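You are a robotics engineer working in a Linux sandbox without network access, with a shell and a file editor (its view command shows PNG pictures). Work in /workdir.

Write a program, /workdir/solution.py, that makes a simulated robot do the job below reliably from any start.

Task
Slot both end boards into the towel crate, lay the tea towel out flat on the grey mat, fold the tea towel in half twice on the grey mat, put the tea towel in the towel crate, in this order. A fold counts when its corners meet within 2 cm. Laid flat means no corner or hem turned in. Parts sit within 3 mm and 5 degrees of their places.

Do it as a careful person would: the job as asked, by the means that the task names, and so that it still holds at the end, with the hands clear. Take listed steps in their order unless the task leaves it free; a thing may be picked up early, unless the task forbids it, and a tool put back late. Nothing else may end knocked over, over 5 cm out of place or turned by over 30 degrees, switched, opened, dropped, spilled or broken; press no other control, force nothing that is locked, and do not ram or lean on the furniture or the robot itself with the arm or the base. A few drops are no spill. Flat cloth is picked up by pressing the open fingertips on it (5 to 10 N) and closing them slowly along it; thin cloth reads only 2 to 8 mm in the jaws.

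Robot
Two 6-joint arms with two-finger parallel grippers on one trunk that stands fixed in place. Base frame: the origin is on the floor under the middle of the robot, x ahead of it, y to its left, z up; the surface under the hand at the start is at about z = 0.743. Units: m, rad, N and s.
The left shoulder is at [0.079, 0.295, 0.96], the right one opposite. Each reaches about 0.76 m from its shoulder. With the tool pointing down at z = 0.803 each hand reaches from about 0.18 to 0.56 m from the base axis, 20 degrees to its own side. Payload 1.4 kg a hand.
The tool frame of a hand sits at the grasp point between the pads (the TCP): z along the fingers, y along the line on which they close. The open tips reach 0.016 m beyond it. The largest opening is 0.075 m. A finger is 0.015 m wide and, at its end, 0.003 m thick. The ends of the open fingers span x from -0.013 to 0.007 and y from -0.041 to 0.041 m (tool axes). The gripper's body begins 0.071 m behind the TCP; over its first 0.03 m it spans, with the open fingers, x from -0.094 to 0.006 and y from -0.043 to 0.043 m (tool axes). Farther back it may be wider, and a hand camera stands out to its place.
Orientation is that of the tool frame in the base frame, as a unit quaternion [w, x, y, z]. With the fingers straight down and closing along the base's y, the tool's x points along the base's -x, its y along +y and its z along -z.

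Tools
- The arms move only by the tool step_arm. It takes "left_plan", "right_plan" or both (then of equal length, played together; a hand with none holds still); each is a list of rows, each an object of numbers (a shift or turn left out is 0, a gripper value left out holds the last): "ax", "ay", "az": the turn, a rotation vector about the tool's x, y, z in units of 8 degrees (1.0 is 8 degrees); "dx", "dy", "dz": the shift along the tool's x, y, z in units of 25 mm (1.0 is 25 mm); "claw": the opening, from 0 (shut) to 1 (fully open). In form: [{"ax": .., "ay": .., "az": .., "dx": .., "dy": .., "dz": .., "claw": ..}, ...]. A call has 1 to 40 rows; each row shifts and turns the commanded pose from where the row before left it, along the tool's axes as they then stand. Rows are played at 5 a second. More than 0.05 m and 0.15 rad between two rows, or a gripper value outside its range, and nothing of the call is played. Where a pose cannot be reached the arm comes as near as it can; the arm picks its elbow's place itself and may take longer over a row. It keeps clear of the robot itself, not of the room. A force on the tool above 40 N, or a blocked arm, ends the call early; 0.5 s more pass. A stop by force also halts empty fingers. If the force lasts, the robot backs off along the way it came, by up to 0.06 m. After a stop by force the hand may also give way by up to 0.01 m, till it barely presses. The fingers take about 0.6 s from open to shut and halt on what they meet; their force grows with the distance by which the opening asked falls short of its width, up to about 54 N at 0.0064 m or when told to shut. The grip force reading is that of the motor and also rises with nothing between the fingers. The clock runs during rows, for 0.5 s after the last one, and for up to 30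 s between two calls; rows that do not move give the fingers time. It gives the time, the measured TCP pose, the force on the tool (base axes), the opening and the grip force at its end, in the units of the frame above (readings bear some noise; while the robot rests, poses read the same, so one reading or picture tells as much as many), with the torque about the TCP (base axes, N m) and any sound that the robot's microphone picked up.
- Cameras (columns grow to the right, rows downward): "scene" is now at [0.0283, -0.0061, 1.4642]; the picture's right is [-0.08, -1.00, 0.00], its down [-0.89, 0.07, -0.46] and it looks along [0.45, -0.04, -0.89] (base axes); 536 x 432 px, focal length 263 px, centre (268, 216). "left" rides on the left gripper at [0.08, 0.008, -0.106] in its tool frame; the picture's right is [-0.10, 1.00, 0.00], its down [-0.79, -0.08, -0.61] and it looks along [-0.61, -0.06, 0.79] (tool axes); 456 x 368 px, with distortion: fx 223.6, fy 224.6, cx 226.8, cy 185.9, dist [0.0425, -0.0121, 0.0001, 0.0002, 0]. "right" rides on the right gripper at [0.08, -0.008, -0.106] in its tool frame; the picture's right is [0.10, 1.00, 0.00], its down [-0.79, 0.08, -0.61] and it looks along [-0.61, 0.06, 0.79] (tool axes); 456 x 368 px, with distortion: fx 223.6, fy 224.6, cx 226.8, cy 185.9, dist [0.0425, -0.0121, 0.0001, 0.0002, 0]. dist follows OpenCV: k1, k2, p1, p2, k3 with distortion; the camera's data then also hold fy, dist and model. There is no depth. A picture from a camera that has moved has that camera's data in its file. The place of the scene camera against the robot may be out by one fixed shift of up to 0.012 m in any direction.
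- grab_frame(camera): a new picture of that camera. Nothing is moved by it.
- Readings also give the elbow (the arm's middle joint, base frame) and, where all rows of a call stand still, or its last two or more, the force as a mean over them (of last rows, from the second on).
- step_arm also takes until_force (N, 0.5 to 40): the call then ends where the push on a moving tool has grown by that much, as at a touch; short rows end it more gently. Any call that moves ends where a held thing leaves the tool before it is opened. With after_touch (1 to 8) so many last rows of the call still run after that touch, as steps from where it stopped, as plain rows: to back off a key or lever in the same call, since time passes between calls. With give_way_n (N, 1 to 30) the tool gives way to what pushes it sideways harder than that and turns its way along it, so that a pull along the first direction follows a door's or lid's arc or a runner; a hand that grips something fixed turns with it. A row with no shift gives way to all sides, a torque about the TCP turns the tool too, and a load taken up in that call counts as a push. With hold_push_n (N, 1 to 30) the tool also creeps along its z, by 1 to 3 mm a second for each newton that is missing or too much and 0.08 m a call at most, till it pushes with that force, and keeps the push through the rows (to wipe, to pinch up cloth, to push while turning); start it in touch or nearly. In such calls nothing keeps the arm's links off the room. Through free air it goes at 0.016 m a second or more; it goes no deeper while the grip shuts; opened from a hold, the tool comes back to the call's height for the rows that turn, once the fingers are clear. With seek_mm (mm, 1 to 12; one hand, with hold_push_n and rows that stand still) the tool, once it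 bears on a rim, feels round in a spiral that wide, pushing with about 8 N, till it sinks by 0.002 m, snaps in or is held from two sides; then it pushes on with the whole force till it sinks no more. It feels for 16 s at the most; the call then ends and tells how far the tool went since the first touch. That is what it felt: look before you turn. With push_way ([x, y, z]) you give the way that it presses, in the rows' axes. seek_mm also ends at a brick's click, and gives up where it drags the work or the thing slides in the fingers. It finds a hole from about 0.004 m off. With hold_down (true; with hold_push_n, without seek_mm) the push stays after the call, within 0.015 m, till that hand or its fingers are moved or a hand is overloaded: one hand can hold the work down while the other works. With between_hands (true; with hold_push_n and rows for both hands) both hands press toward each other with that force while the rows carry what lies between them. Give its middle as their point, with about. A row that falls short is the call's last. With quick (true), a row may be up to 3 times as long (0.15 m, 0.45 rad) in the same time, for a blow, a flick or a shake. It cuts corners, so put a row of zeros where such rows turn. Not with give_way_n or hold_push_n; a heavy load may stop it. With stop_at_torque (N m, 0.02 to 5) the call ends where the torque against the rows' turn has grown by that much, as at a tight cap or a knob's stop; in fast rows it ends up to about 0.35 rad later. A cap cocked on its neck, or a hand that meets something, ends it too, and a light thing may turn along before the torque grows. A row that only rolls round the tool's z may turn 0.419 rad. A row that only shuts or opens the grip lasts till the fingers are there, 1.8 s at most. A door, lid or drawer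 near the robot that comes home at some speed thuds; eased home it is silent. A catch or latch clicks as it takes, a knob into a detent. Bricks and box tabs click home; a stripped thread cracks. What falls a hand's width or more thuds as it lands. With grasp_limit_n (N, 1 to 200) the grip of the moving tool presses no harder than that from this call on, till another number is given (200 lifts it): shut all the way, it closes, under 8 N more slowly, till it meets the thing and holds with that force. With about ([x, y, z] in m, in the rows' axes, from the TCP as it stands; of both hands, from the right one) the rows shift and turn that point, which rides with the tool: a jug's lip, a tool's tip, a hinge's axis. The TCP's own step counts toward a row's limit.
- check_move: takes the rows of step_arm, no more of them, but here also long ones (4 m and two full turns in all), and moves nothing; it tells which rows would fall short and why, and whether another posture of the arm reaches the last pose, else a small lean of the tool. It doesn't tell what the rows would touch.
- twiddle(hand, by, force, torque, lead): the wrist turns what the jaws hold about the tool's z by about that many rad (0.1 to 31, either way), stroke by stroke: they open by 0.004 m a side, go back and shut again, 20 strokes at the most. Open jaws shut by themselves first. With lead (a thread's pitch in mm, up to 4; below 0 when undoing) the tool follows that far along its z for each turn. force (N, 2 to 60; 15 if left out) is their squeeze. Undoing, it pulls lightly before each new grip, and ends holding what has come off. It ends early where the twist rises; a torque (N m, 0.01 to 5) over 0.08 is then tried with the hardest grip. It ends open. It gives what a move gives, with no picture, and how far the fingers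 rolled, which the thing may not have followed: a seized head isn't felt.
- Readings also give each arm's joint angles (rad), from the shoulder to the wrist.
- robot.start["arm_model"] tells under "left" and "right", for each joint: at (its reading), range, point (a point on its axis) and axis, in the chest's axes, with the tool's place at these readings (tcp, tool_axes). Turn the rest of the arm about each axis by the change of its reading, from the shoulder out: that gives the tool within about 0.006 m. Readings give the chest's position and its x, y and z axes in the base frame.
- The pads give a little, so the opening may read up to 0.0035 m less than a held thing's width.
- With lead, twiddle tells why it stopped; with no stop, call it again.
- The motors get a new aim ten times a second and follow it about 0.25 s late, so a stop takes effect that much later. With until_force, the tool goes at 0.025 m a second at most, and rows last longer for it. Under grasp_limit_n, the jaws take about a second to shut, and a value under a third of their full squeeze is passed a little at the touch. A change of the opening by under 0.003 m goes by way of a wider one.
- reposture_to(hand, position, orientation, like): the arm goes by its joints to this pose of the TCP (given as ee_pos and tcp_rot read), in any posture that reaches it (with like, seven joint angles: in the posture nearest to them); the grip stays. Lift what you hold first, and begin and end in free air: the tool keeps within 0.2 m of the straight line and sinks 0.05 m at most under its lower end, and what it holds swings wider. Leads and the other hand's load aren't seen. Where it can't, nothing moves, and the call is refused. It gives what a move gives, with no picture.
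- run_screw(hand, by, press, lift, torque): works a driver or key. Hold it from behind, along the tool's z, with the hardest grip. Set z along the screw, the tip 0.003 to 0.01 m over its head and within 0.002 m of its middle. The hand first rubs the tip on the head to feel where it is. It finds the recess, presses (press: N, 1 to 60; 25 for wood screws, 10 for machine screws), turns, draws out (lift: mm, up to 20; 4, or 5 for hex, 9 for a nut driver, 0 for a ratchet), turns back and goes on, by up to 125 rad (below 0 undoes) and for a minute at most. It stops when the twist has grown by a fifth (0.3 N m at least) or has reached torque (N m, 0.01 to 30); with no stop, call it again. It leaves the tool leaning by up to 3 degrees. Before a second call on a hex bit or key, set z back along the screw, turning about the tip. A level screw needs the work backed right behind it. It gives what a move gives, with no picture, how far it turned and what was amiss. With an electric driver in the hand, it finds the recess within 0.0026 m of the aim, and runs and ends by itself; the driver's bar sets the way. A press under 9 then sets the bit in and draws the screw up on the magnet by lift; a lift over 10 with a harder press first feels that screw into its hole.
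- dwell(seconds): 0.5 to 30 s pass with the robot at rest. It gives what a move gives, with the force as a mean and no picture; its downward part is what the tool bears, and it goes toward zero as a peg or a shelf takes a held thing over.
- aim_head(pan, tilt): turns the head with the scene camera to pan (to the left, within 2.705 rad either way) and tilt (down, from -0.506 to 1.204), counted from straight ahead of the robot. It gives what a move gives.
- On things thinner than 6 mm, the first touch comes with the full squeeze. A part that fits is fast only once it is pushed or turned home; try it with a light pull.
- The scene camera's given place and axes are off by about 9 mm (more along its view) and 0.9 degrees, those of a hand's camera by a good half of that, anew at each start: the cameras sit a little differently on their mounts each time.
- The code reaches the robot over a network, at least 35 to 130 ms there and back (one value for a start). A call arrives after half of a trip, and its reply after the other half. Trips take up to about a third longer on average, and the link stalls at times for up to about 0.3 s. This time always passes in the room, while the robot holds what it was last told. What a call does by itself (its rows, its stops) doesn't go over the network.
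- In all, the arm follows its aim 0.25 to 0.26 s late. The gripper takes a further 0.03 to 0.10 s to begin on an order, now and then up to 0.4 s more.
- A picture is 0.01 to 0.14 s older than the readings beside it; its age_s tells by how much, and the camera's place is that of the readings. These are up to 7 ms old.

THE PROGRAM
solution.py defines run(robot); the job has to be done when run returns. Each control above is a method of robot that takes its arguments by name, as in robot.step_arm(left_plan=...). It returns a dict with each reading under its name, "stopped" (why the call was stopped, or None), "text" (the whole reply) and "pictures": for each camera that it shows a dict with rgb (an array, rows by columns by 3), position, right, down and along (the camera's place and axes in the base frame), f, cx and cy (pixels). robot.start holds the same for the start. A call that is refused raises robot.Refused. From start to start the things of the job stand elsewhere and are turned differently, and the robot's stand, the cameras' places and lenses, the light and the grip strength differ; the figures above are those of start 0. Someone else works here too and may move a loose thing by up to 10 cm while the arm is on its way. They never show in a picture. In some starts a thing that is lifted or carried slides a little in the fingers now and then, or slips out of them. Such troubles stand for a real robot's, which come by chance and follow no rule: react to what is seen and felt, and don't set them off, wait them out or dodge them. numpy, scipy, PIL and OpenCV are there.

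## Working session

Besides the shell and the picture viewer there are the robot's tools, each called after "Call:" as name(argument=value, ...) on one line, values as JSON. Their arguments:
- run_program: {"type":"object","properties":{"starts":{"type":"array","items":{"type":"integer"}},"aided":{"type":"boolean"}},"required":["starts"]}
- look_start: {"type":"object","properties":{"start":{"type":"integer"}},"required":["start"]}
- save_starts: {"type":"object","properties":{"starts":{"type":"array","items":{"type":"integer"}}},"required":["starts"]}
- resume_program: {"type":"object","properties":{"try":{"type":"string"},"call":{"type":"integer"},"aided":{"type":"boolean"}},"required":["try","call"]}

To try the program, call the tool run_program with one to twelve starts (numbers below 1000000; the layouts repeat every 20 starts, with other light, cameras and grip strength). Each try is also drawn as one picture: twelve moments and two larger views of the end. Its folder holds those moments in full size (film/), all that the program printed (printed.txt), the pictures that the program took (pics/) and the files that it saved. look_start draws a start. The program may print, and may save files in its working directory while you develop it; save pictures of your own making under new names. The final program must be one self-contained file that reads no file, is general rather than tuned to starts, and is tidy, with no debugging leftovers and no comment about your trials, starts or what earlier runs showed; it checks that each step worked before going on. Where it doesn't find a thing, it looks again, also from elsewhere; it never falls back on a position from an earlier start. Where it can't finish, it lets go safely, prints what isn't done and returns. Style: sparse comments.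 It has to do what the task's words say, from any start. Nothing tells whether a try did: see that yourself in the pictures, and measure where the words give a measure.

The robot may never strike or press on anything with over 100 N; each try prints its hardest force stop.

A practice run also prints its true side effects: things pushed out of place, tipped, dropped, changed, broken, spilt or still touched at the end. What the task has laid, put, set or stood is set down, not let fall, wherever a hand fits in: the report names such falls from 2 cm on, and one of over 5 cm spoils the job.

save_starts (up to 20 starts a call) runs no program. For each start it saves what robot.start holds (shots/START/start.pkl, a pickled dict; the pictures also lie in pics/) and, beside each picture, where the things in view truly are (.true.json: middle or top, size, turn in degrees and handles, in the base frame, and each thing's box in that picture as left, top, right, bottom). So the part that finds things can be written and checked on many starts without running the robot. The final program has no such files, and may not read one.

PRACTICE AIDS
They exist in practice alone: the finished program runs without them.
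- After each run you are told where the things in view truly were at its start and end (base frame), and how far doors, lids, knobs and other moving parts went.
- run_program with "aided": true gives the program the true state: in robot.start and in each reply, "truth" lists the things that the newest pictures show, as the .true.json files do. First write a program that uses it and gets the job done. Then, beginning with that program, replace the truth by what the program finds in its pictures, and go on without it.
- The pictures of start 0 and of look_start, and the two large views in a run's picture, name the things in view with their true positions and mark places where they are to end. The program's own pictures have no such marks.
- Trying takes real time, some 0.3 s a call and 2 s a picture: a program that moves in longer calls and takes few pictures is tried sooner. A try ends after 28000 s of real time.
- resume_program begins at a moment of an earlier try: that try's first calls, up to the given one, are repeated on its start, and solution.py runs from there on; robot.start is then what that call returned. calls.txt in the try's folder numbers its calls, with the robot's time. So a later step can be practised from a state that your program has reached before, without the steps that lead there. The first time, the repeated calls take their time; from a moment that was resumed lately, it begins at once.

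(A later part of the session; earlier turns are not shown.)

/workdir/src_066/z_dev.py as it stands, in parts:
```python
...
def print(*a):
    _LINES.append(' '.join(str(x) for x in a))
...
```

```bash
cd /workdir; cat src/h_fold.py src/i_job.py src/z_dev.py
```

```text
# ---------------------------------------------------------------- folding and stowing

def on_side(sheet, side):
    """The point of the rim in the middle of a side."""
    a, b = (corner.point for corner in side)
    inward = np.cross(UP, unit(b - a))
    return sheet.outline.edge((a + b) / 2, inward * np.sign(inward @ (sheet.centre - a)))


class Folder:
    """Folds the towel lengthwise, turns one end of the strip over onto the other and stows the bundle."""

    def __init__(self, hands):
        self.hands, self.world, self.body = hands, hands.world, hands.body

    def fold(self, sheet):
        """Lifts the open towel by its middle line, so that its halves hang together, and lays it down."""
        hands, way = self.hands, -level(V["slant"])
        marks = sorted((on_side(sheet, side) for side in sheet.sides[1::2]), key=lambda mark: -mark.point[1])
        holds = hands.chosen({hand: [Hold(mark.point + 0.014 * mark.inward - V['shift'] * sheet.axes[1], np.cross(UP, mark.inward), 0.045, mark, even=True)]
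                              for hand, mark in zip(HANDS, marks)})
        hands.pinch(holds)
        hands.rise(HANDS, 0.025)
        middle = self.world.frames["mat"][:3, 3] + way * V['back'] + (0, 0.012, 0)
        goals = conveying(holds, middle, heading(way) - np.pi / 2, hands.tauten(0.005) + 0.006)
        hands.lay(goals, laying(way, (0.28, 0.16), (0.27, 0.145), (0.13, 0.11), (0.03, 0.025), (0.0, 0.018)))
        hands.leave_crease(goals, way)

    def end(self, sheet, side):
        """The middle of the left (1) or right (-1) end of a folded towel."""
        return on_side(sheet, [sheet.corner(np.array([side, far])) for far in (-1, 1)])

    def fold_again(self, sheet):
        """Brings one end of the strip onto the other."""
        hands, start, end = self.hands, self.end(sheet, -1), self.end(sheet, 1)
        corners = [at(sheet.corner(place).point - V['past'] * end.inward, MAT_Z) for place in PLACES[::-3]]
        end.point = end.point - V['past'] * end.inward
        hold = hands.chosen({"right": [Scoop(start)]})["right"]
        hands.scoop("right", hold)
        way = at(end.point + end.inward * Scoop.PLEAT, MAT_Z) - hold.point
        line = [hold.point + share * way + UP * (0.02 + 0.85 * norm(way) * min(share, 1 - share)) for share in np.linspace(0.125, 1, 15)]
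        hands.carry({"right": line}, {"right": hold.rotation}, 0.09)
        hands.unroll("right", hold.rotation, Corner(at(end.point, MAT_Z), -hold.inward, 0), corners, 0.008)

    def turn_back(self, bundle, top):
        """Undoes the second fold by the two upper corners."""
        hands, (along, across) = self.hands, bundle.axes
        hold = hands.chosen({"right": corner_holds(Corner(top, -unit(along + across), 0.0), 1.0)})["right"]
        hold.mark = None
        hands.pinch({"right": hold})
        goals = hands.chosen({"right": corner_holds(Corner(bundle.corner(PLACES[0]).point - 0.415 * along, unit(along - across), 0.0), 1.0)})
        start, end = hands.tip("right"), goals["right"].point + UP * 0.02
        line = [start + share * (end - start) + UP * 0.13 * np.sin(np.pi * share) for share in np.linspace(0.1, 1, 10)]
        hands.carry({"right": line}, {"right": goals["right"].rotation}, 0.12)
        hands.unpinch(goals)

    def stow(self, sheet):
        """Draws the bundle by its crease over the side wall into the crate, so that it never hangs free."""
        hands, crate = self.hands, self.world.frames["crate"]
        hold = hands.chosen({"right": [Wedge(self.end(sheet, -1))]})["right"]
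        hands.wedge("right", hold)
        way = crate[:3, 1] * np.sign(crate[:3, 1] @ (crate[:3, 3] - hold.point))
        end = at(crate[:3, 3] + way * 0.078, TABLE_Z + PLANK)
        upright = turn(0.12 * np.cross(UP, way)) @ downward(heading(way) + np.pi / 2)
        hands.carry({"right": np.linspace(hands.tip("right"), end - way * 0.35 + UP * 0.03, 5)[1:]}, {"right": upright}, 0.08)
        if not self.world.crate_stays(self.world.overview()):
            raise Failed("the crate has been moved")
        stops = np.array([(0.35, 0.03, 0), (0.33, 0.04, 0), (0.27, 0.075, 0.5), (0.15, 0.075, 1), (0.07, 0.035, 1), (0.0, 0.014, 0)])
        self.body.move("right", *(tips_at(end + UP * rise - way * back, turn(V['lean'] * lean * np.cross(way, UP)) @ upright)
                                  for a, b in zip(stops, stops[1:]) for back, rise, lean in np.linspace(a, b, 4)), speed=0.07)
        hands.check(["right"])
        steps = [(0, 0.012, None), (0.002, 0.012, 0.012), (0.004, 0.014, 0.02), (0.004, 0.03, None), (0, 0.05, None), (0, 0.08, None)]
        self.body.step({"right": [(tips_at(end + UP * rise - way * back, upright), width) for back, rise, width in steps]})


# ---------------------------------------------------------------- the job

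STEPS = ("slot both end boards into the crate", "lay the towel out flat", "fold it once", "fold it twice", "put it in the crate")


class Laundry:
    """Takes the towel through its steps, and goes back to an earlier one where a look shows that it must."""

    def __init__(self, world, joiner):
        self.world, self.body, self.joiner, self.hands = world, world.body, joiner, Hands(world)
        self.spreader, self.folder = Spreader(self.hands), Folder(self.hands)
        self.done, self.strokes, self.pattern, self.bottom = 0, 0, None, None

    def look(self):
        self.body.park()
        view, frames = self.world.overview(), dict(self.world.frames)
        if not self.world.crate_stays(view):
            try:
                self.joiner.find()
            except Failed:
                self.world.frames = frames
        return view

    def sheet(self, view, layers):
        return Sheet(self.hands.outline(view, MAT_Z + 0.002 * layers))

    def flaws(self, sheet):
        """The places of an open towel's rim where a hem falls short or a corner is not the towel's own, the worst first."""
        self.pattern, (depth, dent) = Pattern(sheet), sheet.dent()
        found = [(depth / 0.013, dent)]
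        for place in PLACES:
            corner, (own, score) = sheet.corner(place), self.pattern.find(sheet, place, place)
            inward = -unit(place @ sheet.axes)
            tip = sheet.outline.edge(corner.point, inward)
            found.append((max(norm(corner.point - own) / 0.012, (1 - score) / 0.12), tip))
        note('flaws', [(round(float(a), 1), mm(c.point[:2])) for a, c in found])
        return [place for size, place in sorted(found, key=lambda flaw: -flaw[0]) if size > 1]

    def spread(self, sheet):
        """Whether the towel lies flat across the mat; if not, it is smoothed or laid anew."""
        note('look', '%.2f' % sheet.share, towel_truth(self.world)[1], [round(k.quality, 1) for k in sheet.corners], mm(sheet.lengths.T.ravel()), 'dent', mm(sheet.dent()[0]))
        placed = sheet.share > 0.95 and sheet.axes[0, 1] > 0.95 and self.world.within("mat", sheet.outline.rim, MAT / 2 + 0.007).all()
        flaws = self.flaws(sheet) if placed else []
        if placed and not flaws and sheet.share > 0.995:
            return True
        self.spreader.improve(sheet, flaws)
        return False

    def faults(self, strip):
        """For each end of a strip, the upper corner and the shift that brings it onto the lower one; None if they are past mending."""
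        if not strip.measures(TOWEL * (1, 0.5), 0.04):
            return None
        found = [self.pattern.find(strip, place, place) for place in PLACES[:2]]
        bare = [np.maximum((strip.corner(place).point - top) @ strip.axes.T * place - (0, 0.002), 0) for place, (top, _) in zip(PLACES, found)]
        shifts = [place * (own - (max(other[0] - own[0] - 0.003, 0), 0)) @ strip.axes for place, own, other in zip(PLACES, bare, bare[::-1])]
        dev_strip(self, strip, found, bare, shifts)
        for place, (_, score), shown in zip(PLACES, found, bare):
            if score < 0.85 or 2 * (strip.breadth(place[0]) - TOWEL[1] / 2) > shown[1] + 0.03:
                return None
        return {hand: (top, shift) for hand, (top, _), shift in zip(HANDS, found, shifts)}

    def neat(self, bundle):
        """Whether both corners of the upper half lie flat on those of the lower half."""
        if not bundle.measures(TOWEL / 2, 0.035):
            return False
        found = [self.pattern.find(bundle, place, np.array(spot), -1) for place, spot in ((PLACES[0], (-1, -1)), (PLACES[3], (-1, 0)))]
        below = np.array([[bundle.corner(place).point for place in PLACES[::3]], *[self.bottom] * (self.done == 2)])
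        gaps = np.linalg.norm((below - [top for top, _ in found])[..., :2], axis=-1)
        dev_bundle(self, bundle, found)
        return (gaps < (0.017, 0.02)).all() and min(score for _, score in found) > 0.68

    def in_crate(self, view):
        rim = self.hands.outline(view, TABLE_Z + CRATE[2]).rim
        note('in crate', mm(np.abs(apply(inverse(self.world.frames["crate"]), rim)).max(0, initial=0)[:2] - (SLOT_X, CRATE[1] / 2)))
        return len(rim) > 0 and self.world.within("crate", rim, (SLOT_X + 0.005, CRATE[1] / 2)).all()

    def mend(self, strip, faults):
        for place, (hand, (top, shift)) in zip(PLACES, faults.items()):
            if norm(shift) > 0.007:
                self.hands.stroke(hand, top - 0.028 * place @ strip.axes, shift)

    def advance(self):
        """Does the next thing that is due; True once the folded towel lies in the crate."""
        view = self.look()
        dev_state(self, view)
        if self.done > 2 and self.in_crate(view):
            centre = self.sheet(view, 6).centre
            above = self.hands.look_down("right", centre + (0, 0.04, 0))
            if self.neat(Sheet(Outline(Chart(above, MAT_Z + 0.012, centre, 0.36, 0.001)))) or DEV_END:
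                return True
        elif self.done > 1 and self.neat(bundle := self.sheet(view, 4)):
            self.done = 3
            self.folder.stow(bundle)
            return False
        if self.done > 0 and (faults := self.faults(strip := self.sheet(view, 2))):
            worst = max(norm(shift) for _, shift in faults.values())
            if worst < 0.007 + 0.002 * self.strokes:
                self.done, self.bottom = 2, [faults["left"][0], strip.corner(PLACES[3]).point]
                self.folder.fold_again(strip)
                return False
            if self.strokes < 3:
                self.done, self.strokes = 1, self.strokes + 1
                self.mend(strip, faults)
                return False
        sheet = self.sheet(view, 1)
        done, self.done, self.strokes = self.done, 0, 0
        if done == 2 and sheet.measures(TOWEL / 2, 0.05):
            self.done = 1
            self.folder.turn_back(sheet, self.pattern.find(sheet, PLACES[0], PLACES[2], -1)[0])
        elif done and sheet.measures(TOWEL * (1, 0.5), 0.06):
            self.spreader.open_strip(sheet)
        elif self.spread(sheet):
            dev_flat(self, sheet)
            self.done, self.spreader = 1, Spreader(self.hands)
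            self.folder.fold(sheet)
        return False

    def put_down(self):
        self.spreader.put_down()


def persist(worker, rounds):
    """Lets a worker advance till its part is done; after a mishap it puts down what it holds and looks anew."""
    for _ in range(rounds):
        if SPY.time > DEV_STOP: break
        try:
            if worker.advance():
                return True
        except Failed as mishap:
            note('failed', mishap)
            try:
                worker.put_down()
            except Failed as mishap:
                note('failed again', mishap)
                worker.body.jaws(dict.fromkeys(HANDS, OPENING))
    return False


def run(robot):
    body, done = Body(robot), 0
    world = World(body)
    try:
        world.survey()
        world.calibrate()
        joiner = Joiner(world)
        if persist(joiner, 14):
            note('BOARDS')
            laundry = Laundry(world, joiner)
            done = len(STEPS) if persist(laundry, 80) else 1 + laundry.done
        body.park()
    except Failed as mishap:
        print(f"Stopped: {mishap}")
    print("Done." if done == len(STEPS) else "Not done: " + "; ".join(STEPS[done:]))
    dev_end(world, joiner)

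import pickle as _pickle, time as _time, traceback as _tb
class _Spy:
    def __init__(s, robot):
        s.r=robot; s.start=robot.start; s.Refused=robot.Refused; s.log=[('start',{},robot.start)]; s.n=0; s.time=0; s.truth=robot.start.get('truth')
        if 'arm_model' not in s.start: s.start['arm_model']=_ARM_MODEL
    def __getattr__(s, name):
        def call(**kw):
            out=getattr(s.r,name)(**kw); s.n+=1
            s.log.append((name,kw,{k:v for k,v in out.items() if k!='text' or out['stopped'] or 'sound' in out['text'] or len(kw)>2}))
            s.time=out.get('time',s.time)
            if 'truth' in out: s.truth=out['truth']
            return out
        return call
_run=run
import builtins as _bi
_LINES=[]
def print(*a):
    _LINES.append(' '.join(str(x) for x in a))
def note(*a):
    print(f'[{SPY.n} {SPY.time:.0f}s]',*[np.round(np.asarray(x,float),4).tolist() if isinstance(x,(np.ndarray,float,np.floating)) else x for x in a])
def run(robot):
    global SPY
    SPY=_Spy(robot); t=_time.time(); c=_time.process_time()
    try: _run(SPY)
    except Exception: print('CRASH',_tb.format_exc()[-600:])
    _pickle.dump(SPY.log,open('log.pkl','wb'))
    _pickle.dump(_CAL,open('cals.pkl','wb'))
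    open('out.txt','w').write('\n'.join(_LINES)+'\n')
    for l in _LINES:
        if l.startswith(('CRASH','Not done','Done','!')): _bi.print(l)
    _bi.print('wall',round(_time.time()-t),'cpu',round(_time.process_time()-c))
def mm(a): return np.int32(np.round(np.array(a)*1000)).tolist()
def true_frame(w):
    m=w.frames['mat']; h=heading(m[:3,0]); return m@pose([0,0,0],turn(UP*(wrap(h,np.pi/2)-h)))@pose([-.445,.07,-.74])
def towel_truth(w):
    for n,kw,o in SPY.log[::-1]:
        for t in o.get('truth',[]):
            if t['name']=='tea towel': return apply(true_frame(w),t['own_corners']),t['lies_open']
    return np.zeros((4,3)),0
def seed(): return int(abs(SPY.start['pictures']['scene']['rgb'].astype(int).sum()))
_CAL={}
def _keep(name):
    f=getattr(World,name)
    def g(w,*a,**k):
        v=f(w,*a,**k)
        _CAL[SPY.n]=dict(pose=v.pose,frames=dict(w.frames),head=w.head,mount=dict(w.mount),command=dict(w.body.command),drift={h:(d.values,d.doubt) for h,d in w.body.drift.items()})
        return v
    setattr(World,name,g)
_keep('overview'); _keep('peek')
def restore(w,c):
    A=np.array
    w.frames={k:A(v) for k,v in c['frames'].items()}; w.head=A(c['head']); w.mount={k:A(v) for k,v in c['mount'].items()}
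    for h,(v,d) in c['drift'].items(): D=w.body.drift[h]; D.values=A(v); D.doubt=A(d); D.settled=True; w.body.command[h]=A(c['command'][h])
def truth_of(name):
    return [(mm(t.get('centre',t.get('top'))),t.get('yaw'),t.get('tilt')) for t in SPY.truth or [] if t['name']==name]
def nearest_corner(w,p):
    d=np.linalg.norm((towel_truth(w)[0]-p)[:,:2],axis=1); return 'c%d:%d'%(d.argmin(),1000*d.min())
def dev_look(w,t,cam='scene'):
    w.overview() if cam=='scene' else w.peek(cam) if cam else None
    c,o=towel_truth(w); note(t,mm(c),o)

DEV_END=True; DEV_STOP=1000; _IDX=[0,1,2,3]
def _T(L): return towel_truth(L.world)[0][_IDX]
def dev_flat(L,sh):
    c,o=towel_truth(L.world); _IDX[:]=[int((c@(p@sh.axes)).argmax()) for p in PLACES]
    if 'dev_pick' in globals(): dev_pick()
    note('FLAT',o,dict(V))
def dev_state(L,view):
    if not L.done: return
    sh=L.sheet(view,min(2*L.done,6)); lt,rt,rb,lb=c=_T(L); A=sh.axes.T; D=np.linalg.norm((c[:,None]-c)[...,:2],axis=2)
    note('STATE',L.done,'%.2f'%sh.share,mm(sh.lengths.T.ravel()),'lt,rt,rb-lb',mm((c[:3]-lb)@A),'gaps',mm([D[0,3],D[1,2],D.max()]))
def dev_strip(L,sh,found,bare,shifts):
    lt,rt,rb,lb=_T(L); A=sh.axes.T
    note('strip',*['true %s est %s seen %s %.2f B %d |'%(mm((b-t)@A*p),mm(s@A*p),mm((sh.corner(p).point-q)@A*p),sc,mm(sh.breadth(p[0]))) for p,t,b,(q,sc),s in zip(PLACES,(lt,rt),(lb,rb),found,shifts)])
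def dev_bundle(L,sh,found):
    c=_T(L); A=sh.axes.T
    note('bundle',*['seen %s %.2f past %s |'%(mm((q-sh.corner(p).point)@A),sc,mm((q-b)@A)) for p,(q,sc),b in zip(PLACES[::3],found,L.bottom)],'err',mm((found[0][0]-c[2])@A),'bottom err',mm((L.bottom[0]-c[0])@A))
def dev_end(w,J):
    parts=J.find(); c=towel_truth(w)[0]; D=np.linalg.norm((c[:,None]-c)[...,:2],axis=2)
    print('! END',round(SPY.time),'spread',mm(D.max()),'seated',[bool(any(J.seated(p,s) for p in parts)) for s in J.slots()])
```

```bash
cd /workdir; cat src/e_outline.py src/g_spread.py
```

```text
# ---------------------------------------------------------------- seeing the towel

CLOTH_Z = MAT_Z + 0.002
STRIPE = 0.034
PLACES = np.array([(1, 1), (-1, 1), (-1, -1), (1, -1)])


class Corner:
    """A corner of the towel's outline, with the way along its middle into the cloth."""

    def __init__(self, point, inward, quality):
        self.point, self.inward, self.quality = point, inward, quality


class Outline:
    """The towel in a chart: its area, its rim and those corners at which two hems meet."""

    def __init__(self, chart):
        self.chart, rgb = chart, chart.rgb
        red = reddish(rgb) & chart.seen
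        warmth = rgb[..., 0] / (rgb[..., 2] + 1)
        light = ((rgb[..., 0] > 145) & (warmth > 0.87) | (rgb[..., 0] > 70) & (warmth > 1.02)) & ~wooden(rgb)
        mask = (red | light) & chart.seen & morph(red, cv2.MORPH_DILATE, 0.034 / chart.step)
        mask = ndimage.binary_fill_holes(morph(mask, cv2.MORPH_CLOSE, 0.005 / chart.step))
        labels, count = ndimage.label(morph(mask, cv2.MORPH_OPEN, 1))
        stripes = ndimage.sum(red, labels, np.arange(count + 1)) * chart.step ** 2
        self.mask = (labels > 0) & (stripes > max(1e-4, 0.05 * stripes[1:].max(initial=0)))[labels]
        self.points = chart.points[self.mask]
        self.area = len(self.points) * chart.step ** 2
        self.clear = ~morph(np.pad(~chart.seen[1:-1, 1:-1], 1, constant_values=True), cv2.MORPH_DILATE, 3)
        self.loops = [loop[:, 0, ::-1] for loop in cv2.findContours(self.mask.astype(np.uint8), cv2.RETR_EXTERNAL, cv2.CHAIN_APPROX_NONE)[0]]
        self.rim = chart.point(np.concatenate([np.zeros((0, 2)), *(loop[self.clear[tuple(loop.T)]] for loop in self.loops)]))
        self.redness = np.log((rgb[..., 0] + 4) / (rgb[..., 1] + 4))
        self.corners = [corner for loop in self.loops for corner in self.corners_of(loop)]

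    def weave(self, point, radius):
        """The direction of the stripes round a point, times four, as a complex number that is 1 long where they agree."""
        offsets = (self.points - point)[:, :2]
        near = np.linalg.norm(offsets, axis=1) < radius
        if near.sum() < 20:
            return 0j
        redness = self.redness[self.mask][near]
        angles = np.linspace(0, np.pi, 24, endpoint=False)
        waves = np.exp(2j * np.pi / STRIPE * offsets[near] @ np.array([np.cos(angles), np.sin(angles)]))
        power = np.abs((redness - redness.mean()) @ waves) ** 4 + 1e-12
        return power @ np.exp(4j * angles) / power.sum()

    def edge(self, point, inward, reach=0.04):
        """The rim near a point, as met by one who comes along inward."""
        offsets = self.points - point
        near = (np.abs(offsets @ np.cross(UP, inward)) < 0.012) & (np.abs(offsets @ inward) < reach)
        if not near.any():
            raise Failed("the towel is no longer where it was seen")
        return Corner(point + inward * (offsets[near] @ inward).min(), inward, 0.0)

    def corner_toward(self, inward):
        """The outmost corner as met by one who comes along inward; a mere point of the rim has no quality."""
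        if not len(self.points):
            raise Failed("the towel is not to be seen")
        outmost = Corner(self.points[(self.points @ inward).argmin()], inward, 0.0)
        found = [corner for corner in self.corners if corner.inward @ inward > 0.8 and norm(corner.point - outmost.point) < 0.04]
        return max([outmost, *found], key=lambda corner: corner.quality)

    def corners_of(self, loop):
        points = ndimage.gaussian_filter1d(self.chart.point(loop), 1.0, axis=0, mode="wrap")
        run = np.r_[0, np.cumsum(np.linalg.norm(np.diff(points, axis=0), axis=1))]
        even = np.searchsorted(run, np.arange(0, run[-1], 0.002))
        points, clear = points[even], self.clear[tuple(loop[even].T)]
        if len(points) < 60:
            return
        ahead, behind = np.roll(points, -12, 0) - points, points - np.roll(points, 12, 0)
        bend = -np.arctan2(np.cross(behind, ahead)[:, 2], (behind * ahead).sum(1)) * np.sign(cv2.contourArea(np.float32(loop[:, ::-1]), True))
        for index in np.nonzero((bend > 0.9) & (bend == ndimage.maximum_filter1d(bend, 21, mode="wrap")))[0]:
            if not clear[np.arange(index - 14, index + 15) % len(points)].all():
                continue
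            sides = [(index + way * np.arange(4, 22)) % len(points) for way in (1, -1)]
            sides = [points[side[clear[side]]] for side in sides]
            ways = [np.linalg.svd(side - side.mean(0))[2][0] for side in sides]
            ways = [way * np.sign(way @ (side[-1] - side[0])) for way, side in zip(ways, sides)]
            if abs(ways[0] @ ways[1]) > 0.5:
                continue
            along = np.linalg.lstsq(np.c_[ways[0], -ways[1]], sides[1].mean(0) - sides[0].mean(0), rcond=None)[0][0]
            tip, inward = sides[0].mean(0) + along * ways[0], unit(ways[0] + ways[1])
            weave = self.weave(tip + 0.035 * inward, 0.048)
            twist = abs(np.angle(-weave * np.exp(-4j * heading(inward)))) / 4
            faults = np.array([ways[0] @ ways[1] / 0.35, twist / 0.2, norm(tip - points[index]) / 0.012, max(0.45 - abs(weave), 0) / 0.3])
            quality = float(np.exp(-faults @ faults))
            if quality > 0.1:
                yield Corner(tip, inward, quality)


class Sheet:
    """An outline taken as a rectangle: its corners in turn, the first two on a long side."""

    def __init__(self, outline):
        if not len(outline.points):
            raise Failed("the towel is not to be seen")
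        self.outline, self.centre = outline, outline.points.mean(0)
        box = cv2.boxPoints(cv2.minAreaRect(np.float32(outline.points[:, :2])))
        box = np.roll(box, int(norm(box[1] - box[0]) < norm(box[2] - box[1])), 0)
        self.corners = [outline.corner_toward(at(unit(unit(before - point) + unit(after - point)), 0))
                        for before, point, after in zip(np.roll(box, 1, 0), box, np.roll(box, -1, 0))]
        self.sides = list(zip(self.corners, self.corners[1:] + self.corners[:1]))
        self.lengths = np.array([norm(a.point - b.point) for a, b in self.sides]).reshape(2, 2)
        self.share = outline.area / TOWEL.prod()
        self.square = min(corner.quality for corner in self.corners)
        along = unit(self.corners[1].point - self.corners[0].point + self.corners[2].point - self.corners[3].point)
        self.axes = np.array([along, np.cross(along, UP)]) * np.sign(along[1] + 1e-9)

    def corner(self, place):
        """The corner on the left (1) or right (-1), and on the far (1) or near (-1) side."""
        return max(self.corners, key=lambda corner: corner.point @ (place @ self.axes))

    def dent(self):
        """How far the rim lies, at the most, inside the full towel as fitted to the corners, and where."""
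        corners = np.array([self.corner(place).point for place in PLACES])
        spin = np.angle((corners[:, :2] @ (1, 1j)) @ ((PLACES * TOWEL) @ (-1j, 1)))
        axes = np.array([level(spin + np.pi / 2), level(spin)])
        offsets = (self.outline.rim - corners.mean(0)) @ axes.T
        depths = TOWEL / 2 - np.abs(offsets)
        worst = depths.min(1).argmax()
        outward = np.sign(offsets[worst]) * (depths[worst] < depths[worst].min() + 0.025) @ axes
        return depths[worst].min(), Corner(self.outline.rim[worst], -unit(outward), 0.0)

    def measures(self, size, slack):
        return (np.abs(self.lengths - size) < slack).all() and abs(self.outline.area / np.prod(size) - 1.05) < 0.22

    def breadth(self, side):
        """The mean width near the left (1) or right (-1) end."""
        depths = (self.corner(np.array([side, 1])).point - self.outline.points) @ self.axes[0] * side
        return (np.abs(depths - 0.09) < 0.04).sum() * self.outline.chart.step ** 2 / 0.08


class Pattern:
    """Where the stripes run on the flat towel: by them the top layer of a pile is told from those below."""

    STEP, PATCH, REACH = 0.001, 0.046, (-0.008, 0.05)

    def __init__(self, sheet):
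        outline, waves = sheet.outline, 0
        for place in PLACES:
            corner = sheet.corner(place).point
            hems = np.array([unit(sheet.corner(place * flip).point - corner) for flip in ((-1, 1), (1, -1))])
            depths = (outline.points - corner) @ np.linalg.pinv(hems)
            near = (np.abs(depths - 0.005 - STRIPE) < STRIPE).all(1)
            redness = outline.redness[outline.mask][near]
            waves = waves + (redness - redness.sum() / max(near.sum(), 1)) @ np.exp(2j * np.pi / STRIPE * place * (TOWEL / 2 - depths[near] + 0.002))
        self.phases = np.angle(waves)

    def find(self, sheet, place, spot, facing=1):
        """Where a spot of the towel (in halves of its size) lies on top at that corner of a pile, and how well it matches."""
        outline, start = sheet.outline, sheet.corner(place).point
        spots = spot * TOWEL / 2 - facing * np.outer(np.arange(0.004, self.PATCH, self.STEP), place)
        stripes = np.maximum(np.cos(2 * np.pi / STRIPE * spots - self.phases), -0.2)
        patch = np.float32(stripes[:, :1] + stripes[:, 1] + 0.7 * stripes[:, :1] * stripes[:, 1])
        depths = np.arange(self.REACH[0], self.REACH[1] + self.PATCH, self.STEP)
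        grid, found = np.stack(np.meshgrid(depths, depths, indexing="ij"), -1), []
        for twists in itertools.product((0, -0.1, 0.1, -0.2, 0.2), repeat=2):
            inward = np.array([-side * turn(UP * twist) @ axis for side, twist, axis in zip(place, twists, sheet.axes)])
            cells = outline.chart.cell(start + (grid + 0.004) @ inward)
            scores = cv2.matchTemplate(sample(np.float32(outline.redness), cells[..., ::-1]), patch, cv2.TM_CCOEFF_NORMED)
            merits = scores - 5 * grid[:len(scores), :len(scores)].sum(-1) - 0.6 * np.square(twists).sum()
            for cell in np.argwhere(scores == ndimage.maximum_filter(scores, 21)):
                found.append((merits[tuple(cell)], start + grid[tuple(cell)] @ inward, scores[tuple(cell)]))
        return max(found, key=lambda match: match[0])[1:]


# ---------------------------------------------------------------- laying the towel out

def corner_holds(corner, askew=0.0, width=0.042):
    """Holds that pinch a corner along its middle or, at the cost of askew, along either hem."""
    holds = []
    for side in (-1, 0, 1):
        inward = level(heading(corner.inward) + side * np.pi / 4)
        aside = level(heading(corner.inward) - side * np.pi / 4) * (0.012 if side else 0.003)
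        holds.append(Hold(corner.point + inward * (0.008 + width) + aside, inward, width, corner, askew * abs(side)))
    return holds


def inner_holds(outline, rim_point):
    """Wide holds just inside a point of the rim."""
    near = outline.points[np.linalg.norm(outline.points - rim_point, axis=1) < 0.06]
    mark = Corner(rim_point, unit(near.mean(0) - rim_point), 0.0)
    ways = [level(heading(mark.inward) + turned) for turned in np.arange(-2, 2) * np.pi / 4]
    return [Hold(rim_point + (0.024 + 0.01 * way @ mark.inward) * mark.inward + 0.03 * way, way, 0.06, mark, 1.3 - 0.3 * way @ mark.inward)
            for way in ways]


def rough_holds(outline, rim_point):
    corners = [corner for corner in outline.corners if corner.quality > 0.4 and norm(corner.point - rim_point) < 0.04]
    return sum(map(corner_holds, corners), inner_holds(outline, rim_point))


class Spreader:
    """Opens the towel by hanging it from ever better holds and drawing it over the mat."""

    def __init__(self, hands):
        self.hands, self.world, self.body = hands, hands.world, hands.body
        self.middle = self.world.frames["mat"][:3, 3] + (0, 0.005, 0)
        self.chance = np.random.default_rng(0)
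        self.ways, self.shares, self.strokes = [], [], 0

    def take_anywhere(self, outline):
        """Pinches the clearest corner, or else a place that sticks out far."""
        centre, best = outline.points.mean(0), (None, np.inf)
        places = [(corner.point, 6 * corner.quality) for corner in outline.corners if corner.quality > 0.45]
        places += [(outline.rim[(outline.rim @ level(angle)).argmax()], 0.0) for angle in np.arange(8) * np.pi / 4]
        for point, worth in places:
            hand = HANDS[int(point[1] < 0)]
            holds, cost = self.hands.choose({hand: rough_holds(outline, point)})
            cost += 2 * abs(norm((point - self.body.arms[hand].base)[:2]) - 0.4) - 40 * min(norm(point - centre), 0.13) - worth + self.chance.random()
            best = min(best, (holds, cost), key=lambda option: option[1])
        if best[0] is None:
            raise Failed("the towel is out of reach")
        self.hands.pinch(best[0])
        return next(iter(best[0]))

    def take_outmost(self, hand, outline, angle):
        """Pinches the towel where it reaches farthest toward a heading, or near there."""
        for turned in (0, 0.5, -0.5, 1, -1):
            holds, _ = self.hands.choose({hand: rough_holds(outline, outline.rim[(outline.rim @ level(angle + turned)).argmax()])})
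            if holds:
                return self.hands.pinch(holds)
        raise Failed("the towel is out of reach")

    def hang(self, hand):
        """How far the towel hangs down from a hand."""
        view = self.world.overview()
        eye, tip = view.pose[:3, 3], self.hands.tip(hand)
        lowest = self.hands.outline(view).points[:, 0].min(initial=1.0)
        length = tip[2] - eye[2] + (eye[2] - CLOTH_Z) * (tip[0] - eye[0]) / (lowest - eye[0])
        note('hang', length, mm(tip[2] - towel_truth(self.world)[0][:, 2]))
        return length

    def trail(self, hand):
        """Hangs the towel from one hand and draws it over the mat; the other hand takes the corner that trails."""
        hands, side, y = self.hands, SIDE[hand], self.middle[1]
        start = hands.tip(hand)
        hands.carry({hand: [at(start, max(start[2], 0.9)), (0.45, (start[1] + y + side * 0.2) / 2, 1.13), (0.46, y + side * 0.1, 1.27),
                            (0.46, y - side * 0.06, 1.25)]}, {hand: downward(-side * 0.7)}, 0.22)
        scale = np.clip(self.hang(hand) / 0.5, 0.6, 1)
        line = ((0.46, -0.06, 0.507), (0.46, 0.09, 0.447), (0.44, 0.26, 0.327), (0.42, 0.39, 0.177))
        hands.carry({hand: [(x, y + side * scale * aside, MAT_Z + scale * rise) for x, aside, rise in line]}, {hand: downward()}, 0.17)
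        for _ in range(3):
            outline, tip = hands.outline(), hands.tip(hand)
            short = side * y - (side * outline.rim[:, 1]).min()
            if short < 0.0 or abs(tip[1]) > 0.5:
                break
            hands.carry({hand: [tip + (0, side * (short + 0.04), 0)]}, {hand: downward()}, 0.12)
        self.take_outmost(OTHER[hand], outline, -side * np.pi / 2)

    def drape(self):
        """Hangs the towel taut between both hands and lays it over the mat toward the robot; returns its span."""
        hands, (x, y, _) = self.hands, self.middle
        half = max(hands.span() / 2 - 0.003, 0.08)
        hands.swing({hand: np.array([x + 0.04, y + SIDE[hand] * half, 1.1]) for hand in HANDS}, dict.fromkeys(HANDS, downward()))
        span = hands.tauten()
        goals = {hand: Hold((x - 0.135, y + 0.01 + SIDE[hand] * min(span, 0.46) / 2), level(0), 0) for hand in HANDS}
        for goal in goals.values():
            goal.rotation = downward()
        hands.lay(goals, skimming(level(np.pi), TOWEL[1] - 0.03, 0.09, 0.04))
        return span

    def neighbour(self, outline):
        """The hand that is to change its hold, and its corner: the end of a long hem that runs on top to the other hand."""
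        options = []
        for hand, corner in itertools.product(HANDS, outline.corners):
            hem = at(self.hands.tip(OTHER[hand]), CLOTH_Z) - corner.point
            if hem[0] < -0.09 and norm(hem) > 0.33:
                inside = np.cross(UP, unit(hem)) * np.sign(np.cross(hem, corner.inward)[2])
                weave = outline.weave(corner.point + hem / 2 + 0.045 * inside, 0.055)
                options.append(((weave * np.exp(-4j * heading(hem))).real + 0.5 * corner.quality, hand, corner))
        note('neighbours', [(round(a, 2), h, mm(c.point[:2]), round(c.quality, 2)) for a, h, c in options])
        return max(options, key=lambda option: option[0], default=(0, None, None))[1:]

    def open_up(self, outline):
        """One try to get from any heap, by way of two opposite corners, to a towel that lies about open."""
        hands, self.ways, self.shares = self.hands, [True], []
        self.trail(self.take_anywhere(outline))
        if self.drape() > 0.39:
            outline = hands.outline()
            hand, corner = self.neighbour(outline)
            if hand and outline.area < 0.75 * TOWEL.prod():
                hands.let_go([hand])
                hands.pinch(hands.chosen({hand: rough_holds(outline, corner.point)}))
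                self.drape()
        hands.let_go(HANDS)

    def hem_holds(self, sheet, hem):
        """The best holds of both hands on the ends of a hem, and their cost."""
        options = [self.hands.choose({hand: corner_holds(corner, 1.5) if corner.quality > 0.2 else rough_holds(sheet.outline, corner.point)
                                      for hand, corner in zip(HANDS, ends)})
                   for ends in (hem, hem[::-1]) if unit(ends[1].point - ends[0].point)[1] < 0.3]
        return min(options, key=lambda option: option[1])

    def relay(self, sheet):
        """Takes a long hem by its corners and lays the towel down anew, toward the robot or, more smoothly, away from it."""
        hands, options = self.hands, []
        for hem in sheet.sides[::2]:
            holds, cost = self.hem_holds(sheet, hem)
            if holds:
                left, right = (holds[hand].mark.point for hand in HANDS)
                toward, quality = bool(np.cross(left - right, UP) @ (sheet.centre - left) > 0), min(corner.quality for corner in hem)
                repeats = len(list(itertools.takewhile(lambda way: way == toward, reversed(self.ways))))
                options.append((0.3 * cost - quality - (quality > 0.3 and not toward) + 0.9 * repeats + 0.3 * self.chance.random(), toward, holds))
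        if not options:
            return self.open_up(sheet.outline)
        _, toward, holds = min(options, key=lambda option: option[0])
        note('relay', toward)
        hands.pinch(holds)
        self.lay_out(holds, toward)

    def lay_out(self, holds, toward):
        hands, way = self.hands, level(np.pi * toward)
        self.ways.append(toward)
        hands.rise(HANDS, 0.025)
        goals = conveying(holds, self.middle + (0, 0.01, 0) + way * 0.15, np.pi / 2, hands.tauten(0.006))
        goals = hands.choose({hand: [goal] for hand, goal in goals.items()})[0] or goals
        hands.lay(goals, skimming(way, TOWEL[1] - 0.015, 0.14 if toward else 0.075))
        hands.unpinch(goals)

    def open_strip(self, strip):
        """Undoes the first fold; holds well inside the corners take the upper layer alone."""
        hands = self.hands
        hands.pinch(hands.chosen({hand: inner_holds(strip.outline, strip.corner(place).point) for hand, place in zip(HANDS, PLACES)}))
        self.ways.append(True)
        self.drape()
        hands.let_go(HANDS)

    def smooth(self, flaw):
        """Strokes a flaw of the rim outward; returns whether a hand could get there."""
        holds = []
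        for turned, width in itertools.product((0, -0.4, 0.4), (0.07, 0.045)):
            way = level(heading(flaw.inward) + turned)
            holds.append(Hold(flaw.point + (0.6 * width + 0.007) * way, way, width, flaw, 2 * abs(turned) - 20 * width))
            holds[-1].sweep = -0.02 * way
        holds, _ = min((self.hands.choose({hand: holds}) for hand in HANDS), key=lambda option: option[1])
        note('smooth', mm(flaw.point[:2]), holds and list(holds))
        for hand, hold in (holds or {}).items():
            self.hands.stretch(hand, hold)
        return bool(holds)

    def improve(self, sheet, flaws):
        """Smooths a towel that lies open, lays one that is mostly open anew as long as that leads anywhere, or else begins from one corner."""
        self.strokes += 1
        if flaws and self.strokes + len(flaws) < 5 and self.smooth(flaws[0]):
            return
        self.strokes = 0
        self.shares.append(sheet.share)
        stuck = len(self.shares) > 9 or len(self.shares) > 4 and max(self.shares[-3:]) < 0.88
        if not stuck and (sheet.share > 0.62 or sheet.lengths.max() > 0.4 and sheet.square > 0.1):
            self.relay(sheet)
        else:
            self.open_up(sheet.outline)

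    def put_down(self):
        """Lays whatever is held on the mat and lets go."""
        hands = self.hands
        held = [hand for hand in HANDS if hands.holds(hand)]
        if len(held) == 1 and hands.tip(held[0])[2] > 0.8:
            hand = held[0]
            hands.let_go([OTHER[hand]])
            self.body.park([OTHER[hand]])
            line = np.linspace((0.45, self.middle[1] - SIDE[hand] * 0.06, 1.05), (0.42, self.middle[1] + SIDE[hand] * 0.12, 0.77), 4)
            hands.carry({hand: [at(hands.tip(hand), max(hands.tip(hand)[2], 0.95)), *line]}, {hand: downward()})
        elif held and max(hands.tip(hand)[2] for hand in held) > 0.8:
            self.drape()
        hands.let_go(HANDS)
```

```bash
cd /workdir; cat runs/074_start1/out.txt; cat tmp/x14.py; cat mkres; cat tmp/x10.py; cat > tmp/t77.py <<'E'
import sys,pickle,numpy as np
log=pickle.load(open(f'runs/{sys.argv[1]}/log.pkl','rb'))
for i,(n,kw,o) in enumerate(log):
    t=[t for t in o.get('truth',[]) if t['name']=='tea towel']
    if t and i>=int(sys.argv[2]):
        c=np.array(t[0]['own_corners'])[[1,2,3,0]]
        print(i,n,np.round(o.get('right_ee_pos',[0,0,0]),3),o.get('right_grip_width'),np.int32(np.round(1000*c[3])),np.int32(np.round(1000*(c[:3]-c[3]))).tolist())
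E
python3 tmp/t77.py 074_start1 10
```

```text
[2 528s] STATE 1 0.52 [441, 433, 165, 158] lt,rt,rb-lb [[-1, 3], [-435, 8], [-434, 4]] gaps [3, 4, 435]
! [2 528s] STATE 1 0.52 [441, 433, 165, 158] lt,rt,rb-lb [[-1, 3], [-435, 8], [-434, 4]] gaps [3, 4, 435]
[6 535s] gather [1.0, -0.01, -0.015] behind 13 744 0.0698 [0.4, -0.2, 4.5]
[7 535s] gather [1.0, -0.01, -0.006] behind 10 744 0.0697 [0.4, -1.5, 5.1]
[8 536s] gather [1.0, -0.01, 0.001] behind 8 744 0.0695 [1.3, -2.8, 5.9]
[9 537s] gather [1.0, -0.01, 0.007] behind 7 745 0.0695 [0.5, -3.6, 6.7]
[10 538s] gather [1.0, -0.01, 0.011] behind 0 745 0.0695 [2.0, -2.6, 4.8]
[11 538s] gather [1.0, -0.01, 0.015] behind -4 745 0.0695 [0.8, -2.6, 5.6]
[12 540s] gather [0.765, -0.01, 0.015] behind -7 744 0.0546 [-8.2, 2.9, 2.4]
[13 541s] gather [0.532, -0.01, 0.011] behind 0 744 0.0355 [-2.8, -0.9, 4.6]
[14 543s] gather [0.3, -0.01, 0.01] behind 0 745 0.0215 [0.5, -2.5, 4.2]
[15 545s] gather [0.0, 0.02, 0.008] behind -5 757 0.0028 [1.8, 0.6, -1.6]
[17 546s] scooped 421 0
[22 568s] STATE 2 0.28 [216, 221, 174, 152] lt,rt,rb-lb [[5, 6], [15, 13], [19, 11]] gaps [8, 4, 22]
! [22 568s] STATE 2 0.28 [216, 221, 174, 152] lt,rt,rb-lb [[5, 6], [15, 13], [19, 11]] gaps [8, 4, 22]
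[28 587s] wedged 0.0036 44
[30 590s] crate 115 0.7667 0.0006
[34 601s] STATE 3 0.25 [200, 210, 167, 162] lt,rt,rb-lb [[-2, 3], [-16, 5], [-20, 2]] gaps [4, 6, 20]
! [34 601s] STATE 3 0.25 [200, 210, 167, 162] lt,rt,rb-lb [[-2, 3], [-16, 5], [-20, 2]] gaps [4, 6, 20]

def run(robot):
    V['grip']=6
    b,w=resumed(robot); J=Joiner(w); La=Laundry(w,J); H=La.hands; F=La.folder; _IDX[:]=[1,2,3,0]; V['cam']='scene'
    def state(done):
        La.done=done; b.park(); v=w.overview(); dev_state(La,v); done and print('!',_LINES[-1]); return La.sheet(v,2*done or 1)
    sh=state(1)
    if sh.share>.4:
        F.fold_again(sh); sh=state(2); H.look_down('right',sh.centre); F.stow(sh); sh=state(3); H.look_down('right',sh.centre)
    else:
        F.turn_back(sh,at(_T(La)[2],CLOTH_Z)); sh=state(1); H.look_down('right',sh.centre-.15*sh.axes[0])
#!/usr/bin/env python3
# usage: mkres tmp/xN.py run:call ...   (embeds the calibrations of those moments)
import sys,pickle,subprocess,numpy as np
def L(x):
    if isinstance(x,dict): return {k:L(v) for k,v in x.items()}
    if isinstance(x,(tuple,list)): return [L(v) for v in x]
    return x.tolist() if isinstance(x,np.ndarray) else x
out=[]
for a in sys.argv[2:]:
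    r,n=a.split(':'); n=int(n); C=pickle.load(open(f'runs/{r}/cals.pkl','rb')); log=pickle.load(open(f'runs/{r}/log.pkl','rb'))
    st=[o for _,_,o in log[:n+1] if 'left_ee_pos' in o][-1]
    out.append((st['time'],L(C[n]),{k:L(v) for k,v in st.items() if k not in('pictures','truth','text','arm_model')}))
open('tmp/_res.py','w').write('\n_RES='+repr(out)+'''
def resumed(robot):
    st=robot.dwell(seconds=.5)
    for k,v in st.items(): robot.start.setdefault(k,v)
    _,c,_=min(_RES,key=lambda r:abs(r[0]-st['time']))
    b=Body(robot); b.state=st; w=World(b); restore(w,c); return b,w
''')
subprocess.run(['./mkall','tmp/_res.py',sys.argv[1]])

_RNG=[]
def dev_pick():
    if not _RNG: _RNG.append(np.random.default_rng(seed()))
    pick=lambda *a:float(_RNG[0].choice(a))
    V.update(plough=pick(.003,.006),shift=pick(.006,.010))
10 step_arm [ 0.47  -0.25   0.762] 0.0695 [488 165 752] [[3, -1, 1], [59, -426, -2], [58, -430, -8]]
11 step_arm [ 0.47  -0.247  0.761] 0.0695 [488 165 751] [[3, -1, 2], [57, -425, 0], [58, -430, -7]]
12 step_arm [ 0.468 -0.237  0.761] 0.0546 [488 165 752] [[3, -1, 1], [56, -424, -1], [56, -430, -8]]
13 step_arm [ 0.468 -0.235  0.761] 0.0355 [488 165 751] [[3, -1, 2], [53, -424, 0], [51, -431, -7]]
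14 step_arm [ 0.469 -0.228  0.762] 0.0215 [488 165 751] [[3, -1, 2], [47, -425, 3], [45, -429, -7]]
15 step_arm [ 0.462 -0.214  0.774] 0.0028 [488 165 751] [[3, -1, 2], [35, -403, 15], [20, -410, -5]]
16 step_arm [ 0.463 -0.212  0.79 ] 0.0028 [488 165 752] [[3, -1, 1], [34, -404, 32], [18, -410, 10]]
17 grab_frame [0 0 0] None [488 165 751] [[3, -1, 2], [34, -403, 33], [17, -411, 12]]
18 step_arm [0.421 0.096 0.781] 0.0028 [488 165 751] [[3, -1, 2], [-7, -94, 32], [-37, -103, 18]]
19 step_arm [0.48  0.136 0.773] 0.0359 [489 166 746] [[4, 1, 2], [10, 9, 4], [9, -2, 11]]
20 step_arm [0.48  0.146 0.823] 0.0359 [490 169 744] [[5, 6, 2], [11, 17, 4], [8, 20, 12]]
21 step_arm [ 0.199 -0.559  0.974] 0.0359 [490 169 744] [[5, 6, 2], [11, 17, 4], [8, 20, 12]]
22 grab_frame [0 0 0] None [490 169 744] [[5, 6, 2], [11, 17, 4], [8, 20, 12]]
23 step_arm [0.414 0.068 0.845] 0.0749 [490 169 744] [[5, 6, 2], [11, 17, 4], [8, 20, 12]]
24 grab_frame [0 0 0] None [490 169 744] [[5, 6, 2], [11, 17, 4], [8, 20, 12]]
25 step_arm [ 0.457 -0.05   0.829] 0.0749 [490 169 744] [[5, 6, 2], [11, 17, 4], [8, 20, 12]]
26 grab_frame [0 0 0] None [490 169 744] [[5, 6, 2], [11, 17, 4], [8, 20, 12]]
27 step_arm [ 0.458 -0.048  0.8  ] 0.0496 [490 169 744] [[5, 6, 2], [11, 17, 4], [8, 20, 12]]
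28 step_arm [ 0.45  -0.01   0.775] 0.0036 [490 169 744] [[5, 5, 2], [11, 16, 4], [10, 12, 12]]
29 step_arm [ 0.401 -0.2    0.791] 0.0036 [485 -15 751] [[4, -5, -1], [4, -17, -3], [3, -24, 5]]
30 grab_frame [0 0 0] None [485 -15 751] [[4, -5, -1], [4, -17, -3], [3, -24, 5]]
31 step_arm [ 0.398 -0.542  0.786] 0.0036 [ 477 -359  761] [[1, -1, 2], [4, -14, -6], [0, -18, 0]]
32 step_arm [ 0.4   -0.544  0.844] 0.0201 [ 476 -357  759] [[3, -2, 1], [5, -16, -6], [1, -20, 2]]
33 step_arm [ 0.197 -0.558  0.974] 0.0201 [ 476 -357  759] [[3, -2, 1], [5, -16, -6], [1, -20, 2]]
34 grab_frame [0 0 0] None [ 476 -357  759] [[3, -2, 1], [5, -16, -6], [1, -20, 2]]
35 step_arm [ 0.4   -0.502  0.857] 0.0746 [ 476 -357  759] [[3, -2, 1], [5, -16, -6], [1, -20, 2]]
36 grab_frame [0 0 0] None [ 476 -357  759] [[3, -2, 1], [5, -16, -6], [1, -20, 2]]
```

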